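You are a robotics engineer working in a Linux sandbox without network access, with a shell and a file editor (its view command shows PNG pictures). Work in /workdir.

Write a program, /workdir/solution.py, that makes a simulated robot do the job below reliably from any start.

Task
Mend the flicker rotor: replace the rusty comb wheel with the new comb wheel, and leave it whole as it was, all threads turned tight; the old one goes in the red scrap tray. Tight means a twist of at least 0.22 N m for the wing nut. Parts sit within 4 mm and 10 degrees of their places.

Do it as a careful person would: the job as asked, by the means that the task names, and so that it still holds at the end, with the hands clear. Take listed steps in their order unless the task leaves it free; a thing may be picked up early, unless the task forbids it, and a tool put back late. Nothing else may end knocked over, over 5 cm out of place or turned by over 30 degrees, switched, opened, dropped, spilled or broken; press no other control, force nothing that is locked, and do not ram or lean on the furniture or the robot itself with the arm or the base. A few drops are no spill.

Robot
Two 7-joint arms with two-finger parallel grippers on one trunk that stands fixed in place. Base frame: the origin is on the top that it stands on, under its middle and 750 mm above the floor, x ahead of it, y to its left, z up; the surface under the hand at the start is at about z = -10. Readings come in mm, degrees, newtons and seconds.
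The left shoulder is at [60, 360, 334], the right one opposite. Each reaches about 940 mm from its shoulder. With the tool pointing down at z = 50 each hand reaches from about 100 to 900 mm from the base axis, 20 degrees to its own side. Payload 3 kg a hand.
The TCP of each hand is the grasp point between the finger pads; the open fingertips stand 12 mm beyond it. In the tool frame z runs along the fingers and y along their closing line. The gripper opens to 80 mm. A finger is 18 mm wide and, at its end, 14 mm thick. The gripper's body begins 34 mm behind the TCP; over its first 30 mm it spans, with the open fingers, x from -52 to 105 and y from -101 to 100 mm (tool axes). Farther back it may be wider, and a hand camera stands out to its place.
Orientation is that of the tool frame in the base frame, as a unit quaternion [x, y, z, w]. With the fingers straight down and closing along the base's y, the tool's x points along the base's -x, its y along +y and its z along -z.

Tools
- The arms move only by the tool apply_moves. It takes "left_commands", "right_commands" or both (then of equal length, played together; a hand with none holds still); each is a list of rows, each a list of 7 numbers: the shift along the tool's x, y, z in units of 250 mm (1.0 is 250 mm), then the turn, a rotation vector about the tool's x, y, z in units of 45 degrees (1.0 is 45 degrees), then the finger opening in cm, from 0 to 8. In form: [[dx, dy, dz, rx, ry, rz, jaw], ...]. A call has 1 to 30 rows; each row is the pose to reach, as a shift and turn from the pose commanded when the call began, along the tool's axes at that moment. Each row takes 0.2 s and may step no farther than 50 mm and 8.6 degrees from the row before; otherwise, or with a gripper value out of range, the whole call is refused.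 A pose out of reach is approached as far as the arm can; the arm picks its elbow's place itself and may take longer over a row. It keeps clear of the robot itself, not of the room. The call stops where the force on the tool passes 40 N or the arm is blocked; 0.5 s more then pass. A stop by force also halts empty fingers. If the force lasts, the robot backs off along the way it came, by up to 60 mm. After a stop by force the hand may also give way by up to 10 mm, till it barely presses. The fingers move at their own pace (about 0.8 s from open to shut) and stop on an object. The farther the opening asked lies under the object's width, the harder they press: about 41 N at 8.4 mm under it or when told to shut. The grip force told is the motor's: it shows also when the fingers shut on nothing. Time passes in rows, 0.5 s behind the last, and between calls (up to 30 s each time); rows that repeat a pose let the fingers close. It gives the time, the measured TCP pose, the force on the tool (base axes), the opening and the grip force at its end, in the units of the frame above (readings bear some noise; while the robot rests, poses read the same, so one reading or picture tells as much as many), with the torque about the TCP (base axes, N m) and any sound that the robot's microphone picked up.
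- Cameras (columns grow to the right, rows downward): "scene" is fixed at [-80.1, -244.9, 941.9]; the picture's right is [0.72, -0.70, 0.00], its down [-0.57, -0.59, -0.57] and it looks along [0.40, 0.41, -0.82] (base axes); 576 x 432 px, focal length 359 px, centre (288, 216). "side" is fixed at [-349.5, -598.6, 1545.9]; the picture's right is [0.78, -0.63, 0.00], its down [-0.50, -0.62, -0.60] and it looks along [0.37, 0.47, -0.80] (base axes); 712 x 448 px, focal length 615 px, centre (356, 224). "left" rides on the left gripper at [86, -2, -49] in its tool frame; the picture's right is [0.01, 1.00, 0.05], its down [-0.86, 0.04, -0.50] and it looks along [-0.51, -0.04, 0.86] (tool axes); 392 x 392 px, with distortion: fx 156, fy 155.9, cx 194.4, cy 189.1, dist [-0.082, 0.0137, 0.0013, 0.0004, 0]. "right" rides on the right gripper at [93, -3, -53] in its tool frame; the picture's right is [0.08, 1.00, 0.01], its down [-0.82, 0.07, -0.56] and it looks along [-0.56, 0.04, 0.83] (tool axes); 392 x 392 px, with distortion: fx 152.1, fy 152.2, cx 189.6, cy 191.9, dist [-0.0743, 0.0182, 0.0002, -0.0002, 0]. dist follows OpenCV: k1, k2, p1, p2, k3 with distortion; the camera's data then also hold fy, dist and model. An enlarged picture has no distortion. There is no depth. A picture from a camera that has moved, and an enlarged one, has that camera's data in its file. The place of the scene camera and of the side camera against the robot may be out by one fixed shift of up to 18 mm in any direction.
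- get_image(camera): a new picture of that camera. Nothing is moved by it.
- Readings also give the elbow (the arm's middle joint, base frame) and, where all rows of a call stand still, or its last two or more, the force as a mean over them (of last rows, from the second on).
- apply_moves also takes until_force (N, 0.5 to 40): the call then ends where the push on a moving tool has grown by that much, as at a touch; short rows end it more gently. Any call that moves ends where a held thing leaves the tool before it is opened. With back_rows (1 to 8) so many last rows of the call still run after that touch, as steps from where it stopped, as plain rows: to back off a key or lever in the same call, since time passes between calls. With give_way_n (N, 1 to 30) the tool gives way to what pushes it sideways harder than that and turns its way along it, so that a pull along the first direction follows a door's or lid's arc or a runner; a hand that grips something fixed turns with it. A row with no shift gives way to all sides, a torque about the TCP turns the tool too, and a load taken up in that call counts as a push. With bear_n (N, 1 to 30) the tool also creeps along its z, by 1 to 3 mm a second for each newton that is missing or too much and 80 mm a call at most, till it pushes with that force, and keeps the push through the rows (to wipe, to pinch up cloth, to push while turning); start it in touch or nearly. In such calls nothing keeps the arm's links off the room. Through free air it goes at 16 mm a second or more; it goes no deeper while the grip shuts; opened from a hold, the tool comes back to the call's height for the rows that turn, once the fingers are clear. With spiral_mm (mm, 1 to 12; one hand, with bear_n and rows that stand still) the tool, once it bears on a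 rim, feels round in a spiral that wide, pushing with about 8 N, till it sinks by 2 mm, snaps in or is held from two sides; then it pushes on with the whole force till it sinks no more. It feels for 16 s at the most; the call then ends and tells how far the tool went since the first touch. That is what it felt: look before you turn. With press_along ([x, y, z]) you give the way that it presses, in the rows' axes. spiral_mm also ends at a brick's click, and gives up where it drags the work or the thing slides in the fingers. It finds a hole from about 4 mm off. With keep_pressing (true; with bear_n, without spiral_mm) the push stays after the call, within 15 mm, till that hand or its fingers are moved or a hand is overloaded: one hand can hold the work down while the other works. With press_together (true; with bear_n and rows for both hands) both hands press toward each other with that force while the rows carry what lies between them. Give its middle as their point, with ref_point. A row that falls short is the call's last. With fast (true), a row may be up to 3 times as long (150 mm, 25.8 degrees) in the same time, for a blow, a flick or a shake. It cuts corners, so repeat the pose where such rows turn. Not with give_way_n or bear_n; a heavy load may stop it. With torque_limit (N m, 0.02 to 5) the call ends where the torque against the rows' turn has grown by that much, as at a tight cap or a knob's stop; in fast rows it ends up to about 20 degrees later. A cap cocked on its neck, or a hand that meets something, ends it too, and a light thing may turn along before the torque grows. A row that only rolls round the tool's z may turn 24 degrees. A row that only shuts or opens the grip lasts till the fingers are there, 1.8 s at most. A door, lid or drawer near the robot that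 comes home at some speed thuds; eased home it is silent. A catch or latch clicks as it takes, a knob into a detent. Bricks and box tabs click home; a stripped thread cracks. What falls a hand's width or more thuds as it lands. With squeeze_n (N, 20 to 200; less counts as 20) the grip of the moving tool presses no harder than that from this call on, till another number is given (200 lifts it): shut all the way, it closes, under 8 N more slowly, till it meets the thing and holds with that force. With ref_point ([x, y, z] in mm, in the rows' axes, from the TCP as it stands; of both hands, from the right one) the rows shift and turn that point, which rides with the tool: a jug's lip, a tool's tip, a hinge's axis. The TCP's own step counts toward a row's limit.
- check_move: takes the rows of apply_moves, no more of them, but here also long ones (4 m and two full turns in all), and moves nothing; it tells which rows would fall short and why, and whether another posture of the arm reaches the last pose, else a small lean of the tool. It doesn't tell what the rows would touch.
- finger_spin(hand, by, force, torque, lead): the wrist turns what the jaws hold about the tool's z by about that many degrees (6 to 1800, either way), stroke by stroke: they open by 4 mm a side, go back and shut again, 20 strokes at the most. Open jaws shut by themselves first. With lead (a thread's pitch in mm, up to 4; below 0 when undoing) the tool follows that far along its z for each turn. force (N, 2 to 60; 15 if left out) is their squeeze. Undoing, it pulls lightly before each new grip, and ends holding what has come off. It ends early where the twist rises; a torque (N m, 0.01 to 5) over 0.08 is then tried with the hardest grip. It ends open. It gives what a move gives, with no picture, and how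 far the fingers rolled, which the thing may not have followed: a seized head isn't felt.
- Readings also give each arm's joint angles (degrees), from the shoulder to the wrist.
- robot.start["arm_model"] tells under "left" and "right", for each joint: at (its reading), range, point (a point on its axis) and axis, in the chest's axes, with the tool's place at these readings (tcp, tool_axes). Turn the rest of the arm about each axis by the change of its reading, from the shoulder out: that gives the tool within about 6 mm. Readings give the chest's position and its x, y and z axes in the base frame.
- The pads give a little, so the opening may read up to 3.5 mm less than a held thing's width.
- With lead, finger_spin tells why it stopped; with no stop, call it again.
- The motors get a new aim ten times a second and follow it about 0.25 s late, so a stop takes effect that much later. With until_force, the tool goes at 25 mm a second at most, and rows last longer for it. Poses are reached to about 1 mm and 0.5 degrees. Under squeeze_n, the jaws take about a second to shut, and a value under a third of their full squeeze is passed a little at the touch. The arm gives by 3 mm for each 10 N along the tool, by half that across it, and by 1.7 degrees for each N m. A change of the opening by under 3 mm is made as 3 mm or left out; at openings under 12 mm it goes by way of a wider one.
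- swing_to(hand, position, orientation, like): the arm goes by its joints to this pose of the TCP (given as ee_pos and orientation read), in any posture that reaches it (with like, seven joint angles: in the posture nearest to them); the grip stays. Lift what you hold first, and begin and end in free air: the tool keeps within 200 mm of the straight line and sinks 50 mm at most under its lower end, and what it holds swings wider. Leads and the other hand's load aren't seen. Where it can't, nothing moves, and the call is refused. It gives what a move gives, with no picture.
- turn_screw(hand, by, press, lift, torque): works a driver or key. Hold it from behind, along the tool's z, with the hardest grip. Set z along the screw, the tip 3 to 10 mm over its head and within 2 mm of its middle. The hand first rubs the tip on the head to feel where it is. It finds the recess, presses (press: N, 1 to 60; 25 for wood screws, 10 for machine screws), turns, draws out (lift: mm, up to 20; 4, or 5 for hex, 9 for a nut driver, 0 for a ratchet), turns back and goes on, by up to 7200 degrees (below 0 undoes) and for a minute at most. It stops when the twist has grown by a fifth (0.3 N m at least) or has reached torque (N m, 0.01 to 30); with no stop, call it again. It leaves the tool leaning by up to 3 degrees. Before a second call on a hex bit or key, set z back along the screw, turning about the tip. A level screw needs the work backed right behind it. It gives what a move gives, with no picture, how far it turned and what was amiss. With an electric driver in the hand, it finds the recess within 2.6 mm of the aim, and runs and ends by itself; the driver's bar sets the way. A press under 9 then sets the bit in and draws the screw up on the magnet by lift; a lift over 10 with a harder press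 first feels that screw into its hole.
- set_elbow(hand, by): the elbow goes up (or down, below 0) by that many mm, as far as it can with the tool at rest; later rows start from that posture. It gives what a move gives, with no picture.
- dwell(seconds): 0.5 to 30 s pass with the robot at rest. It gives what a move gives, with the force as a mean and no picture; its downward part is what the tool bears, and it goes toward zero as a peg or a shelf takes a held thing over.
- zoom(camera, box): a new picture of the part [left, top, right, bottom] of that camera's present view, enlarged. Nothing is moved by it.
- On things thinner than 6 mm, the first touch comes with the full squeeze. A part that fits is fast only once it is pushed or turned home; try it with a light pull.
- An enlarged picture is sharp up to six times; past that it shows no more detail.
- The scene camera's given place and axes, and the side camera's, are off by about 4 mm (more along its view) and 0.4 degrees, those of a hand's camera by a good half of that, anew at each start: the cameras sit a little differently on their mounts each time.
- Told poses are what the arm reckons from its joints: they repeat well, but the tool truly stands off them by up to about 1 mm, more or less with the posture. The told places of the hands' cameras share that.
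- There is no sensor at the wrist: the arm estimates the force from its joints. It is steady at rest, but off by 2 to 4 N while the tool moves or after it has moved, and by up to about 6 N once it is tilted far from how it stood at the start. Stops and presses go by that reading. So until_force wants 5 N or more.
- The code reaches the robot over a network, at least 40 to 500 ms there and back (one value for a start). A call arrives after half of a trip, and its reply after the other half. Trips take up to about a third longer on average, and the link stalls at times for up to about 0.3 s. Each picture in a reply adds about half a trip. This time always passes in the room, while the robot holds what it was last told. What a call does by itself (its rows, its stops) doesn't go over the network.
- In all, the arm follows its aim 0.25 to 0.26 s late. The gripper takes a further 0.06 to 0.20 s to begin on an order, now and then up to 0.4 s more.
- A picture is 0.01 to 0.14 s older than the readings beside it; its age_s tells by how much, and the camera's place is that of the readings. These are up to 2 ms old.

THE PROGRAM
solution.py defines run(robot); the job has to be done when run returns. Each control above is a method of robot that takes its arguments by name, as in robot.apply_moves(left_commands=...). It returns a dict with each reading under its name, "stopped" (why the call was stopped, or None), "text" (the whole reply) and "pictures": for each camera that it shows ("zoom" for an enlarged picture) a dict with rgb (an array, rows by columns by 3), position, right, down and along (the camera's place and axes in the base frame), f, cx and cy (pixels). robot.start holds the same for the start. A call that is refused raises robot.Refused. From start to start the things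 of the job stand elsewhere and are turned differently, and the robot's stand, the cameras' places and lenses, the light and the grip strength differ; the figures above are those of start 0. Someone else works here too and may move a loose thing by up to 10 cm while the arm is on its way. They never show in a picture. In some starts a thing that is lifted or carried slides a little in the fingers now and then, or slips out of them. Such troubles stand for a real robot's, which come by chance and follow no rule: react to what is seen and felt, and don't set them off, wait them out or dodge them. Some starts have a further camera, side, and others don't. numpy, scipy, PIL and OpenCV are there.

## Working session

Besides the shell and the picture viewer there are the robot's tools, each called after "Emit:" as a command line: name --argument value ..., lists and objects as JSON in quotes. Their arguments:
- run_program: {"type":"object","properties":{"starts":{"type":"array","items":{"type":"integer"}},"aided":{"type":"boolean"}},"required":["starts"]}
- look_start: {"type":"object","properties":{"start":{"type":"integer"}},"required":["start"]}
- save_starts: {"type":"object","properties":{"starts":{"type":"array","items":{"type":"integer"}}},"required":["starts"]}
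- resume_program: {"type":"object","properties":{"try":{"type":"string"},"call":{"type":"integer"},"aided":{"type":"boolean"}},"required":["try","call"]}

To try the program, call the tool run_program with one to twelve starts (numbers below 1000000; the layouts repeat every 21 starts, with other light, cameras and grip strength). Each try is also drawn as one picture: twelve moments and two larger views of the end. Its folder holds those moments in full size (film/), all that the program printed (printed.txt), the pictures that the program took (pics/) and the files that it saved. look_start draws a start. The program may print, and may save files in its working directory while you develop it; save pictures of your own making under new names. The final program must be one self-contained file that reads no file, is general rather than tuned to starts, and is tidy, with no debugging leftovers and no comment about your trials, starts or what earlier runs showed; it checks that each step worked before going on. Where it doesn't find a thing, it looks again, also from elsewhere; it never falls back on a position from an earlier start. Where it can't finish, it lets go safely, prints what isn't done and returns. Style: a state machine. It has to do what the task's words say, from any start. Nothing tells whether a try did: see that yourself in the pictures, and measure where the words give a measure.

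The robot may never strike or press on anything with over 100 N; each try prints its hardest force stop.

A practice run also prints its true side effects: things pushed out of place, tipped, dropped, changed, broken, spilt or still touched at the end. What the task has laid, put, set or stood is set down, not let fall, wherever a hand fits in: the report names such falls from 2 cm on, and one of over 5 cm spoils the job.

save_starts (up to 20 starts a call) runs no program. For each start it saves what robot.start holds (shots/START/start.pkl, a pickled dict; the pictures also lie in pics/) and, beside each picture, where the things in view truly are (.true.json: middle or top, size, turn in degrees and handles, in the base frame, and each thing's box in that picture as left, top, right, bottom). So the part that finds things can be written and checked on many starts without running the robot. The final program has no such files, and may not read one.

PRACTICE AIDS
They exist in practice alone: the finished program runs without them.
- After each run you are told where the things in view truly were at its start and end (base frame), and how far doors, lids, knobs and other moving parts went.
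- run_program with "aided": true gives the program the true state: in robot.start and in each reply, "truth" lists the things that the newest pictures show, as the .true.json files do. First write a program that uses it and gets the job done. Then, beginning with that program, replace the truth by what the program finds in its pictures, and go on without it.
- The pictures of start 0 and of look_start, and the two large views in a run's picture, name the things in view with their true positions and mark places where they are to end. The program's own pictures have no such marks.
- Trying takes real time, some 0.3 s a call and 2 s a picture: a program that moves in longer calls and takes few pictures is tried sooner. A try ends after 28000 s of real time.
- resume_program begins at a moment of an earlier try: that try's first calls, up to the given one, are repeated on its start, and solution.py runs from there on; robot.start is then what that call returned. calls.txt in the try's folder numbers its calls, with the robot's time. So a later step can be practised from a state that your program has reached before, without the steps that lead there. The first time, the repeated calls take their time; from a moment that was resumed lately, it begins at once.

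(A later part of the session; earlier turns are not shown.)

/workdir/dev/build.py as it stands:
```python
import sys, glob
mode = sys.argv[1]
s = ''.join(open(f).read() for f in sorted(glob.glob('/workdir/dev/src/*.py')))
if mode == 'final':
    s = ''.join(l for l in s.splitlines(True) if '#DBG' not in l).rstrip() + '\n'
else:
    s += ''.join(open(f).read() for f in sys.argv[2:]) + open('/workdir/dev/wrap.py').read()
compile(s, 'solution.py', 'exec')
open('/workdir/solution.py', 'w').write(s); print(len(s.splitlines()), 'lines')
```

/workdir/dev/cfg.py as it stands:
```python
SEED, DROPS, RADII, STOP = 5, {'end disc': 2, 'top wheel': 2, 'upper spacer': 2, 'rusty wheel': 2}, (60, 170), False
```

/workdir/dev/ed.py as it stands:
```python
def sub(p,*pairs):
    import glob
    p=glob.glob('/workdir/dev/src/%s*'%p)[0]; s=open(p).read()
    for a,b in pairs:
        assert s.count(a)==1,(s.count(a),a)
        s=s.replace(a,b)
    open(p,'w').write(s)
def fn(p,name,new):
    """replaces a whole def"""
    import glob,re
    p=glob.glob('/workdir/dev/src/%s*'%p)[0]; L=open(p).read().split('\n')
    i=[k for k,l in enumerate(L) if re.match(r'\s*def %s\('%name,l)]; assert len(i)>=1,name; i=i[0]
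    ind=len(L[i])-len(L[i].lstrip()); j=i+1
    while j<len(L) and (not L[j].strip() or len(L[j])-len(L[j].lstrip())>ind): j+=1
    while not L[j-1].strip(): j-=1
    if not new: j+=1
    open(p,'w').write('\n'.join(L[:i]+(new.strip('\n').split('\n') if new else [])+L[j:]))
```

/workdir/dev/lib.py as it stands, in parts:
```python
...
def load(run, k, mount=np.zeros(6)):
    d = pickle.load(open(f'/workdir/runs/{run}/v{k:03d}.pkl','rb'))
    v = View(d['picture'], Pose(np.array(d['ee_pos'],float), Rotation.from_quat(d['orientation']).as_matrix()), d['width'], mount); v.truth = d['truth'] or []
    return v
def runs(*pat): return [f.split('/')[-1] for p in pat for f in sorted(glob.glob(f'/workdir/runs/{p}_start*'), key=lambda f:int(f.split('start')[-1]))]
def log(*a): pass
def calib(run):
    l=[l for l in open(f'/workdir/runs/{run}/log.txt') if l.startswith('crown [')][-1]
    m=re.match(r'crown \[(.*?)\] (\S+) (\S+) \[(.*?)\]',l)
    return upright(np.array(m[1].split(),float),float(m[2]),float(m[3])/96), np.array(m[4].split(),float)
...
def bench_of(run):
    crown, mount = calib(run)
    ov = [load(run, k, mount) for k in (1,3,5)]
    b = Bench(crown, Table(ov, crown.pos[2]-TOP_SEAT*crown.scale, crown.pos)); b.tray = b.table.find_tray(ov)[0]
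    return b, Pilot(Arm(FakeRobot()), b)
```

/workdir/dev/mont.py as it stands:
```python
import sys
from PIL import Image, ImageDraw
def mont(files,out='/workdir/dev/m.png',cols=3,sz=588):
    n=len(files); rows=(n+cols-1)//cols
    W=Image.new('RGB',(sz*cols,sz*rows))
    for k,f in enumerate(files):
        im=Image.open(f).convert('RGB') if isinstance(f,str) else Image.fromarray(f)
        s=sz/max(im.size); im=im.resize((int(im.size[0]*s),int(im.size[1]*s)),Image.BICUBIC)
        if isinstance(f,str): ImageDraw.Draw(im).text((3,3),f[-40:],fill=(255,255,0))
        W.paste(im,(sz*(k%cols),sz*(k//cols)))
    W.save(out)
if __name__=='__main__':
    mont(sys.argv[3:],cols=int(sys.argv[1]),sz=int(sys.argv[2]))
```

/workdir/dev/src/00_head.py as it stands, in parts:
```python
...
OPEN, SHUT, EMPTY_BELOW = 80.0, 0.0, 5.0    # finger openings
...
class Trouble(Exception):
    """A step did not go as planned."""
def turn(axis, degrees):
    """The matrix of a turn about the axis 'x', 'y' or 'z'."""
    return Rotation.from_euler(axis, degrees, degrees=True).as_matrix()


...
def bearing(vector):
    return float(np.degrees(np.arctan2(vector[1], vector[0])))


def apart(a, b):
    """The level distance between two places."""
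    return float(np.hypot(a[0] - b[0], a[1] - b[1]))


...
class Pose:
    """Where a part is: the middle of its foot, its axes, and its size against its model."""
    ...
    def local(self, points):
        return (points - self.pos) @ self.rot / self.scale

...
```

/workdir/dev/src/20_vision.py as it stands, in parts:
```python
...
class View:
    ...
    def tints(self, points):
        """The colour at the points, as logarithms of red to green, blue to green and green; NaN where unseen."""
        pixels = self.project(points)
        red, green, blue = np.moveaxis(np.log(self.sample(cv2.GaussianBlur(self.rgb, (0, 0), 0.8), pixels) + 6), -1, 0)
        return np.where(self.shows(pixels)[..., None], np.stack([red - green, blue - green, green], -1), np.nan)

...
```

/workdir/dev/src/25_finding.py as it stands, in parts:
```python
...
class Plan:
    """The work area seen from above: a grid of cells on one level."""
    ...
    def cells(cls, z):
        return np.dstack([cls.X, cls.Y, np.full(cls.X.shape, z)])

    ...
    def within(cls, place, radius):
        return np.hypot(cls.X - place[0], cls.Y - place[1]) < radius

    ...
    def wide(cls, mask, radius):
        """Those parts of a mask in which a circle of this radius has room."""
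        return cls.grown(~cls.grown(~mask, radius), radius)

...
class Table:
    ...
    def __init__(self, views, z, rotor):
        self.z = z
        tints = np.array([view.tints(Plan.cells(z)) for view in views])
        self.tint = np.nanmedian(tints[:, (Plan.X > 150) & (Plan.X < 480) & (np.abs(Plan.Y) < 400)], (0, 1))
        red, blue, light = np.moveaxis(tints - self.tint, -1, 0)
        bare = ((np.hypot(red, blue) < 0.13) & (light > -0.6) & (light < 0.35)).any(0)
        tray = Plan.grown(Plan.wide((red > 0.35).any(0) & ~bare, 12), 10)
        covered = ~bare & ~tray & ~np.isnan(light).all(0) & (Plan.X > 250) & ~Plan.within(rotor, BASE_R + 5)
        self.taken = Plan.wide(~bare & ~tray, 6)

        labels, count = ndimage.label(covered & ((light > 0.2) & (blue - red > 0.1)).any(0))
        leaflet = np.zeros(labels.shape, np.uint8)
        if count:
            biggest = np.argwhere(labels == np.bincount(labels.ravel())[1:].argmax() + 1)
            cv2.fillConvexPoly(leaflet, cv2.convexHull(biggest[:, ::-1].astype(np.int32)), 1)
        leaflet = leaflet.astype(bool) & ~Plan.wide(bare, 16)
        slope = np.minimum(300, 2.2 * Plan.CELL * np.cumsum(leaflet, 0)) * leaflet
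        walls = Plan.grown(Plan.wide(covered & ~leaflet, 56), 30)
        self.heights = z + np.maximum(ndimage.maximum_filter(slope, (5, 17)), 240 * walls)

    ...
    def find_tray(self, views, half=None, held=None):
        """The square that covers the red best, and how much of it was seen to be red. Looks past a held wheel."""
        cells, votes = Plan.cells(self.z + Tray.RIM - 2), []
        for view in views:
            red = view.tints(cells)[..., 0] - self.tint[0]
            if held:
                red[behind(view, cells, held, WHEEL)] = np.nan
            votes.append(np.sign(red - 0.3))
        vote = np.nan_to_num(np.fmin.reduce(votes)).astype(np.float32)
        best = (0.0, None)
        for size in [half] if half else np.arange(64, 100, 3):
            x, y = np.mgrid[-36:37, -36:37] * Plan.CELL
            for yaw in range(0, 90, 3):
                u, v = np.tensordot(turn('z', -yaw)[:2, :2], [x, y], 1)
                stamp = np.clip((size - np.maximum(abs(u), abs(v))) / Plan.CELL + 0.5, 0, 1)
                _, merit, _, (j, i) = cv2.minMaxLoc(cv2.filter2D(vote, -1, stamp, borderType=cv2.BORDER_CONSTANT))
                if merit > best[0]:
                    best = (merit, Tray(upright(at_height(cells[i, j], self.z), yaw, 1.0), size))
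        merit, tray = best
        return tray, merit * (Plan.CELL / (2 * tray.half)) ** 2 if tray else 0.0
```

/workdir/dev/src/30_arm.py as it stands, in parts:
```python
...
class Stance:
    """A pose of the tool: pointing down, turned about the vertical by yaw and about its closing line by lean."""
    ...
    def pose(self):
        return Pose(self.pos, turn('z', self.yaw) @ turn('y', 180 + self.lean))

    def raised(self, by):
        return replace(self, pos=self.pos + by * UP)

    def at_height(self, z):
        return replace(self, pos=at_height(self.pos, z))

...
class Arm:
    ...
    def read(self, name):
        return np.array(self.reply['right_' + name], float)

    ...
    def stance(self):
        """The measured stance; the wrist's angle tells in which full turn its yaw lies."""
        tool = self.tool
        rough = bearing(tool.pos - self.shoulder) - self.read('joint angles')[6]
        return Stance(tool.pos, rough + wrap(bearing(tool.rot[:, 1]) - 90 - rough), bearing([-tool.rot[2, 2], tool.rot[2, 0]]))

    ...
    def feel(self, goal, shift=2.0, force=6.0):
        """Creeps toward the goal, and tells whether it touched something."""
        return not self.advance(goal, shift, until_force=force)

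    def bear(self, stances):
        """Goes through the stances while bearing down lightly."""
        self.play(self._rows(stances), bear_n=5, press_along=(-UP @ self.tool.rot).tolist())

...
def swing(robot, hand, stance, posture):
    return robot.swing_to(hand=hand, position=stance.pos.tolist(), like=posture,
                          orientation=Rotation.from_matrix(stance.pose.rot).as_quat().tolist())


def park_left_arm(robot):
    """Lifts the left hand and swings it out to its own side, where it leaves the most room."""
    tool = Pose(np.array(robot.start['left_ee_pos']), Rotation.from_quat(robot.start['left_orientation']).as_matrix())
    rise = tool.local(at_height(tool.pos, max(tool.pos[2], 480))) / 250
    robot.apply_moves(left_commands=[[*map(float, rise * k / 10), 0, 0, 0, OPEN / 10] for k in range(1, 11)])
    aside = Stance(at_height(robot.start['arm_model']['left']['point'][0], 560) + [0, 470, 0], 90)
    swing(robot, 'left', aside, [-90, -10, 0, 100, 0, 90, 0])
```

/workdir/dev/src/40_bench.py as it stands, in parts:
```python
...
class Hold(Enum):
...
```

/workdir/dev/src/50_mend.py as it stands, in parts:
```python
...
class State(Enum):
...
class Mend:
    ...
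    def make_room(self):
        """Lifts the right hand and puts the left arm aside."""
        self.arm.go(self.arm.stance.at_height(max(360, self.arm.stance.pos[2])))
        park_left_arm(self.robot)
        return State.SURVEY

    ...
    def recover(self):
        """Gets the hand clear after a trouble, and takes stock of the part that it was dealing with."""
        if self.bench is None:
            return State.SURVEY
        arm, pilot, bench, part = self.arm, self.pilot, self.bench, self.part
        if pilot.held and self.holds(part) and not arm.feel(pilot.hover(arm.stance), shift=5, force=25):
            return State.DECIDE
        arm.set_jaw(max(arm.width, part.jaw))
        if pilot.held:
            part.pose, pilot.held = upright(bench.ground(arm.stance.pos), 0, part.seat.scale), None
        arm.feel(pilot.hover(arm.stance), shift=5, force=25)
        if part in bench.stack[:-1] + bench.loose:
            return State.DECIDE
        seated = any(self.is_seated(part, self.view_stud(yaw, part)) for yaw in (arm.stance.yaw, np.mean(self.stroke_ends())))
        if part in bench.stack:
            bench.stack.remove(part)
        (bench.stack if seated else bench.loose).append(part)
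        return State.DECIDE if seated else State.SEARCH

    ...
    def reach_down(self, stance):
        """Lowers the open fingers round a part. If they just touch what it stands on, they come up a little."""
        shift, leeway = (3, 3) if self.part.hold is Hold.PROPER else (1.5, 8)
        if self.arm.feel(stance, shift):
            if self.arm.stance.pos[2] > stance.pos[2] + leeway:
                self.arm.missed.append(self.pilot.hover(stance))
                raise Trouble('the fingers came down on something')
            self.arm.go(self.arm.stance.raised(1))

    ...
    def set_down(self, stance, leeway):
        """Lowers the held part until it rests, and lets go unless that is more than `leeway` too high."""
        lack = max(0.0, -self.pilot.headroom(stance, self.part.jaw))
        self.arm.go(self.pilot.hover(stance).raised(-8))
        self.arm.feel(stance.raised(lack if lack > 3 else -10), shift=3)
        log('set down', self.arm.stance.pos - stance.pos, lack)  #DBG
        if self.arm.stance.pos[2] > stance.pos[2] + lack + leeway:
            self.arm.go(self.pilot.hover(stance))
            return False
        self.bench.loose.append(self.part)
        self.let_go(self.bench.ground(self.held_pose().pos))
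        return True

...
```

View /workdir/dev/m.png

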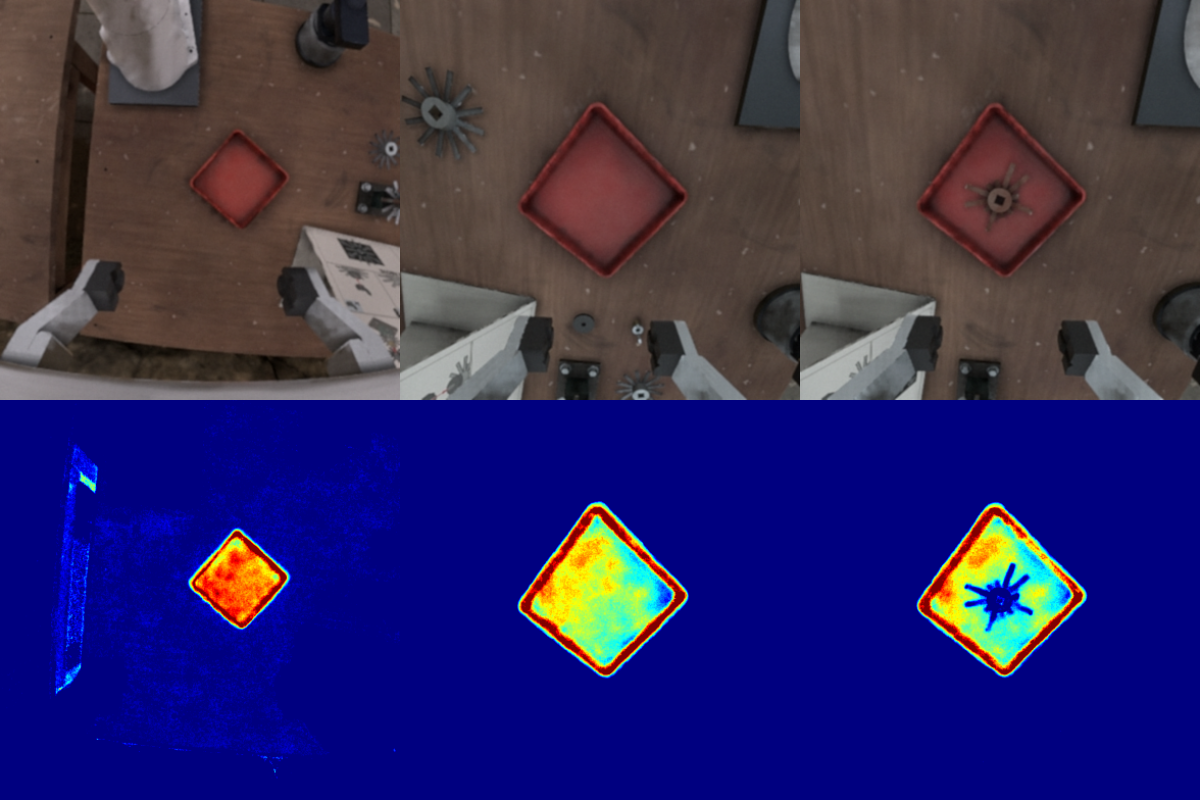

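```bash
cd /workdir/dev && cat > t6.py <<'E'
from lib import *
for run in runs('041','038','026'):
    try: b,p=bench_of(run); crown,mount=calib(run)
    except Exception: continue
    t=open(f'/workdir/runs/{run}/log.txt').read()
    ks=[1,3]+[int(k) for k in re.findall(r' v(\d\d\d)[^\n]*\ntray',t)][:4]
    out=[]
    for k in ks:
        v=load(run,k,mount); cells=Plan.cells(b.table.z+30); r=v.tints(cells)[...,0]-b.table.tint[0]
        loc=np.abs(b.tray.pose.local(cells)[...,:2]).max(-1)
        ins=r[(loc<b.tray.half-6)&~Plan.within(b.tray.pose.pos,52)]; outs=r[(loc>b.tray.half+25)&(loc<250)]
        out.append('%.2f/%.2f'%(np.nanpercentile(ins,25),np.nanpercentile(outs,90)))
    print(run,round(b.table.tint[0],2),*out)
E
python3 t6.py 2>/dev/null
```

```text
041_start21 0.07 0.59/0.01 0.59/0.02 0.55/0.02 0.55/0.02 0.53/0.01 0.53/0.02
041_start22 0.06 0.55/0.01 0.60/0.01 0.62/0.03 0.51/0.01 0.61/0.03
041_start23 0.06 0.59/0.02 0.56/0.02 0.51/0.03 0.47/0.02 0.49/0.03
041_start24 0.07 0.61/0.01 0.61/0.01 0.59/0.03 0.57/0.01 0.57/0.03
041_start25 0.2 0.51/0.02 0.55/0.02 0.50/0.05 0.45/0.02 0.50/0.05
041_start26 0.06 0.50/0.01 0.54/0.02 0.51/0.00 0.46/0.01 0.50/0.00
041_start27 0.1 0.57/0.01 0.63/0.01 0.50/-0.00 0.61/0.01 0.51/-0.00
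041_start28 0.21 0.50/0.01 0.51/0.01 0.41/-0.00 0.46/0.01 0.42/-0.00
041_start29 0.28 0.43/0.02 0.47/0.01 0.28/-0.09 0.29/-0.09 0.39/0.02 0.29/-0.09
041_start30 -0.04 0.67/0.01 0.70/0.01 0.56/0.03 0.69/0.01 0.55/0.03
041_start31 0.18 0.51/0.01 0.54/0.01 0.46/-0.04 0.50/0.01 0.45/-0.04
041_start32 0.09 0.53/0.01 0.57/0.02 0.53/0.05 0.51/0.02 0.50/0.05
038_start1 0.1 0.57/0.01 0.62/0.01 0.47/-0.03 0.54/0.01 0.48/-0.03
038_start12 0.18 0.61/0.02 0.57/0.02 0.44/-0.04 0.45/0.02 0.44/-0.04
038_start13 0.23 0.43/0.01 0.48/0.01 0.36/-0.06 0.43/0.02 0.37/-0.06
038_start14 0.14 0.53/0.01 0.60/0.01 0.59/0.07 0.52/0.01 0.59/0.07
038_start16 0.24 0.41/0.01 0.46/0.01 0.53/0.11 0.40/0.02 0.53/0.12
038_start19 0.12 0.46/0.01 0.51/0.02 0.59/0.06 0.45/0.01 0.59/0.06
026_start5 0.2 0.53/0.01 0.57/0.02 0.59/0.03 0.51/0.02 0.60/0.03
026_start6 0.2 0.40/0.02 0.45/0.02 0.46/0.03 0.43/0.02 0.45/0.03
026_start9 0.21 0.49/0.01 0.49/0.01 0.35/-0.09 0.48/0.01 0.34/-0.09
026_start10 0.19 0.62/0.02 0.67/0.01 0.48/-0.07 0.59/0.02 0.48/-0.07
026_start11 0.16 0.50/0.01 0.53/0.01 0.53/0.01 0.46/0.01 0.52/0.01
026_start18 0.16 0.64/0.01 0.63/0.01 0.48/-0.06 0.54/0.01 0.46/-0.06
```

```bash
cd /workdir/dev && python3 - <<'E'
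from ed import *
sub('25',("""            red = view.tints(cells)[..., 0] - self.tint[0]
""","""            red = view.tints(cells)[..., 0]
"""),("votes.append(np.sign(red - 0.3))","votes.append(np.sign(red - np.nanmedian(red[self.bare]) - 0.22))"),
("        self.taken = Plan.wide(~bare & ~tray, 6)\n","        self.bare, self.taken = bare, Plan.wide(~bare & ~tray, 6)\n"))
sub('50',("""        shift, leeway = (3, 3) if self.part.hold is Hold.PROPER else (1.5, 8)
        if self.arm.feel(stance, shift):
            if self.arm.stance.pos[2] > stance.pos[2] + leeway:""","""        if self.arm.feel(stance):
            if self.arm.stance.pos[2] > stance.pos[2] + (3 if self.part.hold is Hold.PROPER else 8):"""),
("self.arm.feel(stance.raised(lack if lack > 3 else -10), shift=3)","self.arm.feel(stance.raised(lack if lack > 3 else -10))"),
("""        if self.bench is None:
            return State.SURVEY""","""        if self.bench is None:
            return State.SURVEY if self.overviews else State.MAKE_ROOM"""))
fn('30','park_left_arm','''
def park_left_arm(robot):
    """Draws the left hand up and in, and swings it out to its own side, where it leaves the most room."""
    start = robot.dwell(seconds=0.5)
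    tool = Pose(np.array(start['left_ee_pos']), Rotation.from_quat(start['left_orientation']).as_matrix())
    axis = at_height(robot.start['arm_model']['left']['point'][0], 560)
    drawn_in = tool.local(axis + turn('z', bearing(tool.pos - axis)) @ [380, 0, 0]) / 250
    robot.apply_moves(left_commands=[[*map(float, drawn_in * k / 15), 0, 0, 0, OPEN / 10] for k in range(1, 16)])
    aside = Stance(axis + [0, 470, 0], 90)
    if apart(swing(robot, 'left', aside, [-90, -10, 0, 100, 0, 90, 0])['left_ee_pos'], aside.pos) > 300:
        raise Trouble('the left arm does not get out of the way')
''')
E
cat > t6.py <<'E'
from lib import *
for run in runs('041','038'):
    b,p=bench_of(run); crown,mount=calib(run)
    t=open(f'/workdir/runs/{run}/log.txt').read()
    ks=[int(k) for k in re.findall(r' v(\d\d\d)[^\n]*\ntray',t)][:4]
    tr=[x for x in load(run,ks[0]).truth if x['name']=='red scrap tray' and 'centre' in x][0]
    out=['%d/%d %.0f'%(b.tray.half*2,tr['size'][0],apart(b.tray.pose.pos,tr['centre']))]
    for k in ks:
        tray,share=b.table.find_tray([load(run,k,mount)],b.tray.half); out.append('%.2f/%.0f'%(share,apart(tray.pose.pos,tr['centre'])))
    print(run,*out)
E
python3 t6.py 2>/dev/null; python3 build.py dev
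```

```text
041_start21 182/173 1 0.88/1 0.88/1 0.57/1 0.80/1
041_start22 152/150 1 0.98/1 0.57/1 0.92/1
041_start23 164/162 3 0.92/3 0.50/3 0.81/3
041_start24 164/165 2 0.98/2 0.60/2 0.89/2
041_start25 152/150 4 0.93/2 0.37/2 0.76/2
041_start26 158/155 1 0.94/1 0.49/1 0.83/1
041_start27 158/152 1 0.92/1 0.56/1 0.82/1
041_start28 170/167 3 0.93/1 0.48/3 0.78/1
041_start29 152/152 1 0.96/1 0.98/1 0.49/1 0.80/1
041_start30 158/150 1 0.84/3 0.57/3 0.77/4
041_start31 152/152 2 0.98/2 0.53/2 0.84/2
041_start32 164/160 2 0.91/2 0.55/2 0.80/2
038_start1 152/150 1 0.97/1 0.58/3 0.87/1
038_start12 176/171 1 0.94/1 0.51/1 0.82/1
038_start13 152/150 2 0.95/2 0.47/2 0.78/2
038_start14 152/151 2 0.98/2 0.53/2 0.86/2
038_start16 152/154 1 0.99/1 0.48/1 0.81/1
038_start19 170/167 2 0.97/2 0.55/2 0.88/2
1754 lines
```

```bash
cd /workdir/dev && python3 - <<'E'
from ed import *
sub('50',("return State.SURVEY if self.overviews else State.MAKE_ROOM","return State.MAKE_ROOM"))
E
python3 build.py dev
```

```text
1754 lines
```

Emit:
run_program --starts '[27,33,34,35,36,37,38,39,40,42,43,44]' --aided true

```text
start 27: the program ran to its end; ended at 745 s after 511 calls; force stops 0; side effects: none; picture: runs/042_start27/film.png
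truly, at the start (base frame, mm): comb wheel middle [316.0, -33.0, 59.0], turned -76.0 degrees; brass spacer middle [316.0, -33.0, 73.0], turned -76.0 degrees; comb wheel middle [243.0, 166.0, -1.0], turned -13.0 degrees; brass spacer middle [316.0, -33.0, 100.0], turned -76.0 degrees; comb wheel middle [316.0, -33.0, 114.0], turned -76.0 degrees; end disc middle [316.0, -33.0, 125.0], turned -76.0 degrees; wing nut middle [316.0, -33.0, 139.0], turned -76.0 degrees; rusty comb wheel middle [316.0, -33.0, 86.0], turned -76.0 degrees; red scrap tray inside top [336.0, -367.0, -4.0], turned -98.0 degrees; leaflet middle [579.0, 7.0, 114.0], turned -89.0 degrees; red scrap tray middle [336.0, -367.0, 7.0], turned -98.0 degrees
truly, at the end (base frame, mm): comb wheel middle [316.0, -33.0, 59.0], turned -78.0 degrees; comb wheel middle [316.0, -33.0, 86.0], turned 11.0 degrees; comb wheel middle [316.0, -33.0, 114.0], turned -81.0 degrees; end disc middle [316.0, -33.0, 124.0], turned -91.0 degrees; wing nut middle [316.0, -33.0, 138.0], turned -103.0 degrees; rusty comb wheel middle [336.0, -368.0, 4.0], turned -121.0 degrees; red scrap tray inside top [336.0, -367.0, -4.0], turned -98.0 degrees; red scrap tray middle [336.0, -367.0, 7.0], turned -98.0 degrees
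PICK_UP upper spacer : the fingers are empty
PICK_UP upper spacer : the upper spacer is not where it was
The rotor is mended and the rusty wheel lies in the scrap tray.

start 33: the program ran to its end; ended at 806 s after 451 calls; force stops 0; side effects: none; picture: runs/042_start33/film.png
truly, at the start (base frame, mm): comb wheel middle [305.0, 127.0, 57.0], turned -80.0 degrees; comb wheel middle [227.0, 234.0, 0.0], turned 50.0 degrees; comb wheel middle [305.0, 127.0, 111.0], turned -80.0 degrees; end disc middle [305.0, 127.0, 122.0], turned -80.0 degrees; wing nut middle [305.0, 127.0, 137.0], turned 163.0 degrees; rusty comb wheel middle [305.0, 127.0, 84.0], turned -80.0 degrees; red scrap tray inside top [488.0, -221.0, -4.0], turned -63.0 degrees; leaflet middle [582.0, 169.0, 129.0], turned -81.0 degrees; red scrap tray middle [488.0, -221.0, 8.0], turned -63.0 degrees
truly, at the end (base frame, mm): comb wheel middle [305.0, 127.0, 57.0], turned -81.0 degrees; comb wheel middle [305.0, 127.0, 84.0], turned 96.0 degrees; comb wheel middle [305.0, 127.0, 110.0], turned -86.0 degrees; end disc middle [305.0, 127.0, 121.0], turned -106.0 degrees; wing nut middle [305.0, 127.0, 134.0], turned -53.0 degrees; rusty comb wheel middle [487.0, -220.0, 4.0], turned -110.0 degrees; red scrap tray inside top [488.0, -221.0, -4.0], turned -63.0 degrees; red scrap tray middle [488.0, -221.0, 8.0], turned -63.0 degrees; leaflet middle [582.0, 169.0, 129.0], turned -81.0 degrees
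PICK_UP upper spacer : the upper spacer is not where it was
The rotor is mended and the rusty wheel lies in the scrap tray.

start 34: the program ran to its end; ended at 700 s after 453 calls; force stops 1, the hardest at 40 N; side effects: none; picture: runs/042_start34/film.png
truly, at the start (base frame, mm): comb wheel middle [295.0, 120.0, 60.0], turned -86.0 degrees; comb wheel middle [346.0, 226.0, 4.0], turned 97.0 degrees; comb wheel middle [295.0, 120.0, 112.0], turned -86.0 degrees; end disc middle [295.0, 120.0, 122.0], turned -86.0 degrees; wing nut middle [295.0, 120.0, 135.0], turned -86.0 degrees; rusty comb wheel middle [295.0, 120.0, 86.0], turned -86.0 degrees; red scrap tray inside top [271.0, -226.0, 1.0], turned -103.0 degrees; leaflet middle [574.0, 127.0, 133.0], turned -88.0 degrees; flicker case middle [520.0, 695.0, 108.0], turned -69.0 degrees
truly, at the end (base frame, mm): comb wheel middle [295.0, 120.0, 60.0], turned -86.0 degrees; comb wheel middle [294.0, 120.0, 86.0], turned 94.0 degrees; comb wheel middle [295.0, 120.0, 112.0], turned -91.0 degrees; end disc middle [295.0, 120.0, 122.0], turned 29.0 degrees; wing nut middle [295.0, 120.0, 135.0], turned -152.0 degrees; rusty comb wheel middle [272.0, -227.0, 8.0], turned -116.0 degrees; red scrap tray inside top [271.0, -226.0, 1.0], turned -103.0 degrees; red scrap tray middle [271.0, -226.0, 11.0], turned -103.0 degrees
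TAKE_OFF top wheel : the fingers are empty
The rotor is mended and the rusty wheel lies in the scrap tray.

start 35: the program ran to its end; ended at 665 s after 426 calls; force stops 0; side effects: none; picture: runs/042_start35/film.png
truly, at the start (base frame, mm): comb wheel middle [360.0, 110.0, 59.0], turned -96.0 degrees; comb wheel middle [219.0, 144.0, 2.0], turned 96.0 degrees; brass spacer middle [360.0, 110.0, 100.0], turned -96.0 degrees; comb wheel middle [360.0, 110.0, 113.0], turned -96.0 degrees; end disc middle [360.0, 110.0, 123.0], turned -96.0 degrees; wing nut middle [360.0, 110.0, 137.0], turned -96.0 degrees; rusty comb wheel middle [360.0, 110.0, 86.0], turned -96.0 degrees; red scrap tray inside top [251.0, -186.0, -2.0], turned -51.0 degrees; leaflet middle [636.0, 80.0, 117.0], turned -105.0 degrees
truly, at the end (base frame, mm): comb wheel middle [360.0, 110.0, 59.0], turned -97.0 degrees; comb wheel middle [360.0, 110.0, 86.0], turned 80.0 degrees; brass spacer middle [360.0, 109.0, 99.0], turned -103.0 degrees; comb wheel middle [360.0, 110.0, 113.0], turned -103.0 degrees; end disc middle [359.0, 110.0, 123.0], turned -123.0 degrees; wing nut middle [360.0, 110.0, 136.0], turned 112.0 degrees; rusty comb wheel middle [252.0, -184.0, 6.0], turned -110.0 degrees; red scrap tray inside top [251.0, -186.0, -2.0], turned -51.0 degrees; red scrap tray middle [251.0, -186.0, 10.0], turned -51.0 degrees
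The rotor is mended and the rusty wheel lies in the scrap tray.

start 36: the program ran to its end; ended at 689 s after 472 calls; force stops 0; side effects: none; picture: runs/042_start36/film.png
truly, at the start (base frame, mm): comb wheel middle [274.0, -15.0, 58.0], turned -101.0 degrees; comb wheel middle [255.0, 259.0, -2.0], turned 115.0 degrees; comb wheel middle [274.0, -15.0, 113.0], turned -101.0 degrees; end disc middle [274.0, -15.0, 124.0], turned -101.0 degrees; wing nut middle [274.0, -15.0, 139.0], turned 109.0 degrees; rusty comb wheel middle [274.0, -15.0, 85.0], turned -101.0 degrees; red scrap tray inside top [190.0, -218.0, -6.0], turned -106.0 degrees; flicker case middle [638.0, 472.0, 99.0], turned -117.0 degrees; leaflet middle [529.0, 59.0, 120.0], turned -109.0 degrees
truly, at the end (base frame, mm): comb wheel middle [274.0, -15.0, 57.0], turned -102.0 degrees; comb wheel middle [274.0, -15.0, 85.0], turned 76.0 degrees; comb wheel middle [274.0, -15.0, 112.0], turned -106.0 degrees; end disc middle [273.0, -16.0, 123.0], turned -114.0 degrees; wing nut middle [274.0, -15.0, 137.0], turned 111.0 degrees; rusty comb wheel middle [189.0, -220.0, 2.0], turned -176.0 degrees; red scrap tray inside top [190.0, -218.0, -6.0], turned -106.0 degrees; red scrap tray middle [190.0, -218.0, 5.0], turned -106.0 degrees
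PARK upper spacer : the fingers are empty
PUT_ON upper spacer : the fingers are empty
The rotor is mended and the rusty wheel lies in the scrap tray.

start 37: the program ran to its end; ended at 582 s after 390 calls; force stops 0; side effects: none; picture: runs/042_start37/film.png
truly, at the start (base frame, mm): comb wheel middle [281.0, 82.0, 64.0], turned -93.0 degrees; brass spacer middle [281.0, 82.0, 78.0], turned -93.0 degrees; comb wheel middle [359.0, 341.0, 5.0], turned 75.0 degrees; brass spacer middle [281.0, 82.0, 106.0], turned -93.0 degrees; comb wheel middle [281.0, 82.0, 120.0], turned -93.0 degrees; end disc middle [281.0, 82.0, 131.0], turned -93.0 degrees; wing nut middle [281.0, 82.0, 146.0], turned 113.0 degrees; rusty comb wheel middle [281.0, 82.0, 92.0], turned -93.0 degrees; red scrap tray inside top [340.0, -173.0, 1.0], turned -87.0 degrees; leaflet middle [560.0, 22.0, 140.0], turned -94.0 degrees; red scrap tray middle [340.0, -173.0, 11.0], turned -87.0 degrees
truly, at the end (base frame, mm): comb wheel middle [281.0, 82.0, 64.0], turned -94.0 degrees; brass spacer middle [281.0, 82.0, 78.0], turned -95.0 degrees; comb wheel middle [281.0, 83.0, 92.0], turned 85.0 degrees; brass spacer middle [282.0, 82.0, 106.0], turned -102.0 degrees; comb wheel middle [281.0, 82.0, 119.0], turned -98.0 degrees; end disc middle [282.0, 82.0, 130.0], turned -108.0 degrees; wing nut middle [281.0, 82.0, 144.0], turned 177.0 degrees; rusty comb wheel middle [339.0, -172.0, 8.0], turned -63.0 degrees; red scrap tray inside top [340.0, -173.0, 1.0], turned -87.0 degrees; red scrap tray middle [340.0, -173.0, 11.0], turned -87.0 degrees; leaflet middle [560.0, 22.0, 140.0], turned -94.0 degrees
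The rotor is mended and the rusty wheel lies in the scrap tray.

start 38: the program ran to its end; ended at 700 s after 431 calls; force stops 0; side effects: none; picture: runs/042_start38/film.png
truly, at the start (base frame, mm): comb wheel middle [239.0, 99.0, 56.0], turned -85.0 degrees; comb wheel middle [334.0, 104.0, 0.0], turned 79.0 degrees; comb wheel middle [239.0, 99.0, 108.0], turned -85.0 degrees; end disc middle [239.0, 99.0, 118.0], turned -85.0 degrees; wing nut middle [239.0, 99.0, 133.0], turned -173.0 degrees; rusty comb wheel middle [239.0, 99.0, 82.0], turned -85.0 degrees; red scrap tray inside top [216.0, -128.0, -3.0], turned -70.0 degrees; leaflet middle [530.0, 134.0, 118.0], turned -90.0 degrees
truly, at the end (base frame, mm): comb wheel middle [239.0, 99.0, 56.0], turned -87.0 degrees; comb wheel middle [239.0, 99.0, 82.0], turned 90.0 degrees; comb wheel middle [239.0, 99.0, 107.0], turned -92.0 degrees; end disc middle [239.0, 98.0, 117.0], turned -123.0 degrees; wing nut middle [239.0, 99.0, 130.0], turned 177.0 degrees; rusty comb wheel middle [217.0, -129.0, 4.0], turned -85.0 degrees; red scrap tray inside top [216.0, -128.0, -3.0], turned -70.0 degrees; red scrap tray middle [216.0, -128.0, 7.0], turned -70.0 degrees
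The rotor is mended and the rusty wheel lies in the scrap tray.

start 39: the program ran to its end; ended at 721 s after 447 calls; force stops 0; side effects: none; picture: runs/042_start39/film.png
truly, at the start (base frame, mm): comb wheel middle [309.0, 103.0, 58.0], turned -88.0 degrees; comb wheel middle [261.0, 204.0, 0.0], turned 154.0 degrees; comb wheel middle [309.0, 103.0, 112.0], turned -88.0 degrees; end disc middle [309.0, 103.0, 122.0], turned -88.0 degrees; wing nut middle [309.0, 103.0, 137.0], turned 84.0 degrees; rusty comb wheel middle [309.0, 103.0, 85.0], turned -88.0 degrees; red scrap tray inside top [183.0, -133.0, -4.0], turned -88.0 degrees; leaflet middle [550.0, 195.0, 122.0], turned -72.0 degrees; flicker case middle [560.0, 616.0, 99.0], turned -33.0 degrees
truly, at the end (base frame, mm): comb wheel middle [309.0, 103.0, 58.0], turned -89.0 degrees; comb wheel middle [309.0, 103.0, 84.0], turned 87.0 degrees; comb wheel middle [309.0, 103.0, 111.0], turned -95.0 degrees; end disc middle [308.0, 103.0, 122.0], turned -110.0 degrees; wing nut middle [309.0, 103.0, 135.0], turned 163.0 degrees; rusty comb wheel middle [183.0, -132.0, 4.0], turned -71.0 degrees; red scrap tray inside top [183.0, -133.0, -4.0], turned -88.0 degrees; red scrap tray middle [183.0, -133.0, 7.0], turned -88.0 degrees
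The rotor is mended and the rusty wheel lies in the scrap tray.

start 40: the program ran to its end; ended at 641 s after 423 calls; force stops 0; side effects: none; picture: runs/042_start40/film.png
truly, at the start (base frame, mm): comb wheel middle [341.0, 55.0, 63.0], turned -82.0 degrees; comb wheel middle [300.0, 203.0, 3.0], turned -155.0 degrees; brass spacer middle [341.0, 55.0, 104.0], turned -82.0 degrees; comb wheel middle [341.0, 55.0, 118.0], turned -82.0 degrees; end disc middle [341.0, 55.0, 129.0], turned -82.0 degrees; wing nut middle [341.0, 55.0, 143.0], turned -82.0 degrees; rusty comb wheel middle [341.0, 55.0, 91.0], turned -82.0 degrees; red scrap tray inside top [262.0, -192.0, -1.0], turned -114.0 degrees; leaflet middle [598.0, 98.0, 120.0], turned -78.0 degrees; flicker case middle [504.0, 621.0, 105.0], turned -120.0 degrees
truly, at the end (base frame, mm): comb wheel middle [341.0, 55.0, 63.0], turned -84.0 degrees; comb wheel middle [340.0, 55.0, 90.0], turned -175.0 degrees; brass spacer middle [340.0, 54.0, 104.0], turned -87.0 degrees; comb wheel middle [341.0, 55.0, 118.0], turned -88.0 degrees; end disc middle [340.0, 55.0, 129.0], turned -113.0 degrees; wing nut middle [341.0, 55.0, 143.0], turned 130.0 degrees; rusty comb wheel middle [264.0, -192.0, 7.0], turned -65.0 degrees; red scrap tray inside top [262.0, -192.0, -1.0], turned -114.0 degrees; red scrap tray middle [262.0, -192.0, 11.0], turned -114.0 degrees
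The rotor is mended and the rusty wheel lies in the scrap tray.

start 42: the program ran to its end; ended at 675 s after 451 calls; force stops 0; side effects: none; picture: runs/042_start42/film.png
truly, at the start (base frame, mm): comb wheel middle [299.0, 188.0, 55.0], turned -87.0 degrees; comb wheel middle [331.0, 344.0, -2.0], turned 99.0 degrees; brass spacer middle [299.0, 188.0, 96.0], turned -87.0 degrees; comb wheel middle [299.0, 188.0, 109.0], turned -87.0 degrees; end disc middle [299.0, 188.0, 119.0], turned -87.0 degrees; wing nut middle [299.0, 188.0, 134.0], turned 78.0 degrees; rusty comb wheel middle [299.0, 188.0, 82.0], turned -87.0 degrees; red scrap tray inside top [197.0, -105.0, -5.0], turned -113.0 degrees; leaflet middle [553.0, 273.0, 117.0], turned -83.0 degrees; flicker case middle [571.0, 692.0, 98.0], turned -98.0 degrees
truly, at the end (base frame, mm): comb wheel middle [299.0, 188.0, 55.0], turned -89.0 degrees; brass spacer middle [299.0, 188.0, 69.0], turned -89.0 degrees; comb wheel middle [299.0, 188.0, 82.0], turned 92.0 degrees; brass spacer middle [298.0, 188.0, 95.0], turned -73.0 degrees; comb wheel middle [299.0, 188.0, 108.0], turned -94.0 degrees; end disc middle [298.0, 188.0, 119.0], turned -101.0 degrees; wing nut middle [299.0, 188.0, 132.0], turned -90.0 degrees; rusty comb wheel middle [196.0, -103.0, 2.0], turned -87.0 degrees; red scrap tray inside top [197.0, -105.0, -5.0], turned -113.0 degrees; red scrap tray middle [197.0, -105.0, 7.0], turned -113.0 degrees
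PICK_UP upper spacer : the fingers are empty
PICK_UP upper spacer : the upper spacer is not where it was
PICK_UP upper spacer : the upper spacer lies badly
The rotor is mended and the rusty wheel lies in the scrap tray.

start 43: the program ran to its end; ended at 664 s after 447 calls; force stops 0; side effects: none; picture: runs/042_start43/film.png
truly, at the start (base frame, mm): comb wheel middle [364.0, 128.0, 62.0], turned -96.0 degrees; comb wheel middle [385.0, 320.0, 5.0], turned -135.0 degrees; comb wheel middle [364.0, 128.0, 116.0], turned -96.0 degrees; end disc middle [364.0, 128.0, 127.0], turned -96.0 degrees; wing nut middle [364.0, 128.0, 140.0], turned 108.0 degrees; rusty comb wheel middle [364.0, 128.0, 89.0], turned -96.0 degrees; red scrap tray inside top [259.0, -215.0, 1.0], turned -93.0 degrees; leaflet middle [625.0, 108.0, 129.0], turned -95.0 degrees; flicker case middle [675.0, 618.0, 99.0], turned -102.0 degrees
truly, at the end (base frame, mm): comb wheel middle [364.0, 128.0, 62.0], turned -97.0 degrees; comb wheel middle [364.0, 128.0, 89.0], turned -97.0 degrees; comb wheel middle [364.0, 128.0, 115.0], turned -103.0 degrees; end disc middle [364.0, 128.0, 126.0], turned -118.0 degrees; wing nut middle [364.0, 128.0, 139.0], turned -159.0 degrees; rusty comb wheel middle [260.0, -216.0, 9.0], turned -156.0 degrees; red scrap tray inside top [259.0, -215.0, 1.0], turned -93.0 degrees; red scrap tray middle [259.0, -215.0, 12.0], turned -93.0 degrees
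PICK_UP top wheel : the top wheel is not where it was
The rotor is mended and the rusty wheel lies in the scrap tray.

start 44: the program ran to its end; ended at 665 s after 408 calls; force stops 0; side effects: none; picture: runs/042_start44/film.png
truly, at the start (base frame, mm): comb wheel middle [315.0, 137.0, 61.0], turned -84.0 degrees; brass spacer middle [315.0, 137.0, 75.0], turned -84.0 degrees; comb wheel middle [217.0, 222.0, 2.0], turned 147.0 degrees; brass spacer middle [315.0, 137.0, 102.0], turned -84.0 degrees; comb wheel middle [315.0, 137.0, 116.0], turned -84.0 degrees; end disc middle [315.0, 137.0, 126.0], turned -84.0 degrees; wing nut middle [315.0, 137.0, 140.0], turned -84.0 degrees; rusty comb wheel middle [315.0, 137.0, 88.0], turned -84.0 degrees; red scrap tray inside top [402.0, -202.0, -2.0], turned -118.0 degrees; leaflet middle [538.0, 188.0, 117.0], turned -87.0 degrees; red scrap tray middle [402.0, -202.0, 9.0], turned -118.0 degrees; flicker case middle [519.0, 658.0, 98.0], turned -28.0 degrees
truly, at the end (base frame, mm): comb wheel middle [315.0, 137.0, 61.0], turned -86.0 degrees; brass spacer middle [315.0, 137.0, 75.0], turned -86.0 degrees; comb wheel middle [315.0, 137.0, 88.0], turned -176.0 degrees; brass spacer middle [314.0, 136.0, 102.0], turned -90.0 degrees; comb wheel middle [315.0, 137.0, 115.0], turned -89.0 degrees; end disc middle [315.0, 137.0, 126.0], turned -107.0 degrees; wing nut middle [315.0, 137.0, 140.0], turned 157.0 degrees; rusty comb wheel middle [400.0, -203.0, 6.0], turned -84.0 degrees; red scrap tray inside top [402.0, -202.0, -2.0], turned -118.0 degrees; red scrap tray middle [402.0, -202.0, 9.0], turned -118.0 degrees
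The rotor is mended and the rusty wheel lies in the scrap tray.
```

```bash
cd /workdir/dev && grep -B22 -A12 "passed its limit" ../runs/042_start34/log.txt | grep -v "zoom v\|^suspect" | sed 's/  */ /g; s/ J [-0-9 ]*/ /' | cut -c1-200; grep -l "crack" ../runs/04*/log.txt; grep -h "^twist" ../runs/04[12]*/log.txt | awk '{printf "%.2f ", $2-$3}'; grep -c "leant on" ../runs/042*/log.txt | cut -d: -f2| tr '\n' ' '; grep -il warn ../runs/04*/printed.txt
```

```text
 137 apply 5 t 194.0 [296.1 -44.7 72. ] yaw 104.5 lean 0.2 F [-0.7 1.3 -0.5] Tz -0.13 w 34.6 
sight 0.81 [295.4 -43.1 -4.1] 93.72 tilt 0.0 from [296.6 -44.6 -4.3]
STATE DECIDE wing nut
STATE TAKE_OFF end disc
 141 apply 3 t 197.5 [295.3 -44.1 186.5] yaw 104.6 lean 0.3 F [ 0.7 -0.7 -0.8] Tz -0.34 w 53.6 
 142 apply 5 t 199.1 [294.2 120.3 186.1] yaw 105.0 lean 0.3 F [-0.3 -0.4 -0.3] Tz 0.0 w 53.6 
seated [(0.8, array([-0.2, 0.5, -0. ]), -4.0)]
 144 apply 21 {'until_force': 6.0} t 204.1 [294.2 120.4 145.1] yaw 105.0 lean 0.2 F [-0.8 0.3 0.5] Tz 0.27 w 53.6 
 145 apply 7 {'until_force': 6.0} t 206.1 [294.9 120.8 132.2] yaw 105.1 lean -0.4 F [-0.4 0.8 0.5] Tz -0.08 w 53.6 
 146 apply 1 t 207.7 [294.9 120.8 132.2] yaw 105.1 lean -0.4 F [-0.1 0.8 0.5] Tz -0.07 w 33.8 
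 147 apply 8 {'until_force': 28} t 209.9 [294.8 120. 170.5] yaw 105.1 lean -0.4 F [ 0.1 1.3 -1.5] Tz -0.1 w 33.8 
STATE DECIDE end disc
STATE PARK end disc
 150 apply 4 t 211.7 [387.6 0.6 170.4] yaw 135.3 lean -0.4 F [-1.5 0.7 -0.5] Tz -0.24 w 33.8 
 151 apply 1 t 212.6 [387.8 1.1 151.8] yaw 134.8 lean -0.3 F [0.1 0.7 0.6] Tz 0.02 w 33.8 
 152 get_image v018 {}
bare 0 177 177 [-0.0, -0.029999999329447746, -0.05000000074505806]
 154 apply 3 t 214.2 [387.2 1.9 61.8] yaw 135.1 lean -0.7 F [-0.5 0.4 0.1] Tz 0.12 w 33.8 
 155 apply 1 t 215.0 [387.6 0.4 53.7] yaw 135.1 lean -0.4 F [ 0.3 -0.2 -0.3] Tz 0.0 w 33.8 
 156 apply 21 {'until_force': 6.0} t 219.8 [387.9 1.1 12.3] yaw 135.1 lean -0.3 F [-0.3 0. 0.7] Tz 0.02 w 33.8 
 157 apply 7 {'until_force': 6.0} t 221.1 [387.7 1.1 9.2] yaw 135.1 lean -0.3 F [ 1.8 -0.8 1.1] Tz -0.03 w 33.8 stopped in row 4 (right hand): the force on the tool passed its limit at 40 N (the readi
set down [0.1 0.3 0.6] 0.0
 158 apply 1 t 222.3 [387.7 1.1 9.2] yaw 135.1 lean -0.3 F [ 1. -0.9 0.4] Tz -0.1 w 53.8 
 159 apply 5 t 223.9 [388. 1.2 71.6] yaw 135.0 lean -0.3 F [0.1 0.9 0.6] Tz -0.32 w 53.8 
sight 0.93 [387.9 1. -4. ] 33.92 tilt 0.0 from [388.2 0.3 -4.3]
STATE DECIDE end disc
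STATE TAKE_OFF top wheel
 163 apply 3 t 225.8 [388.4 1.6 185.7] yaw 135.0 lean -0.4 F [ 0.9 1.5 -0.3] Tz -0.07 w 47.6 
 164 apply 4 t 227.2 [294.7 120.3 185.5] yaw 120.0 lean 0.4 F [-0.4 -0.1 0. ] Tz -0.02 w 47.6 
seated [(0.75, array([-0.3, 0.3, 0.2]), 0.7)]
shaft yaw 4.0 [([295.0, 120.0, 60.0], -85.0, 0, 53.0), ([346.0, 226.0, 4.0], 97.0, 0, -3.0), ([295.0, 120.0, 113.0], -85.0, 0, 105.0)]
0.99 0.89 0.77 0.79 0.77 0.90 0.88 1.02 0.99 0.83 0.87 0.87 0.78 0.94 0.79 0.87 0.77 0.77 0.98 0.79 0.87 0.94 1.01 0.87 0 0 0 0 0 0 0 0 0 0 0 0 
```

```bash
cd /workdir/dev && python3 - <<'E'
from ed import *
sub('30',("""    def bear(self, stances):""","""    def land(self, goal, beyond=0.0):
        \"\"\"Feels its way down to the goal or so far beyond, at the last very slowly. Tells whether it touched something.\"\"\"
        return self.feel(goal.raised(5), 3) or self.feel(goal.raised(-beyond), 1)

    def bear(self, stances):"""))
sub('50',("        if self.arm.feel(stance):\n","        if self.arm.land(stance):\n"),
("self.arm.feel(stance.raised(lack if lack > 3 else -10))","self.arm.land(stance.raised(lack), 0 if lack > 3 else 10)"))
E
echo "SEED, TOPPLE = 4, {'upper spacer': 2, 'wing nut': 2}" > cfg.py; python3 build.py dev cfg.py x7.py
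```

```text
1806 lines
```

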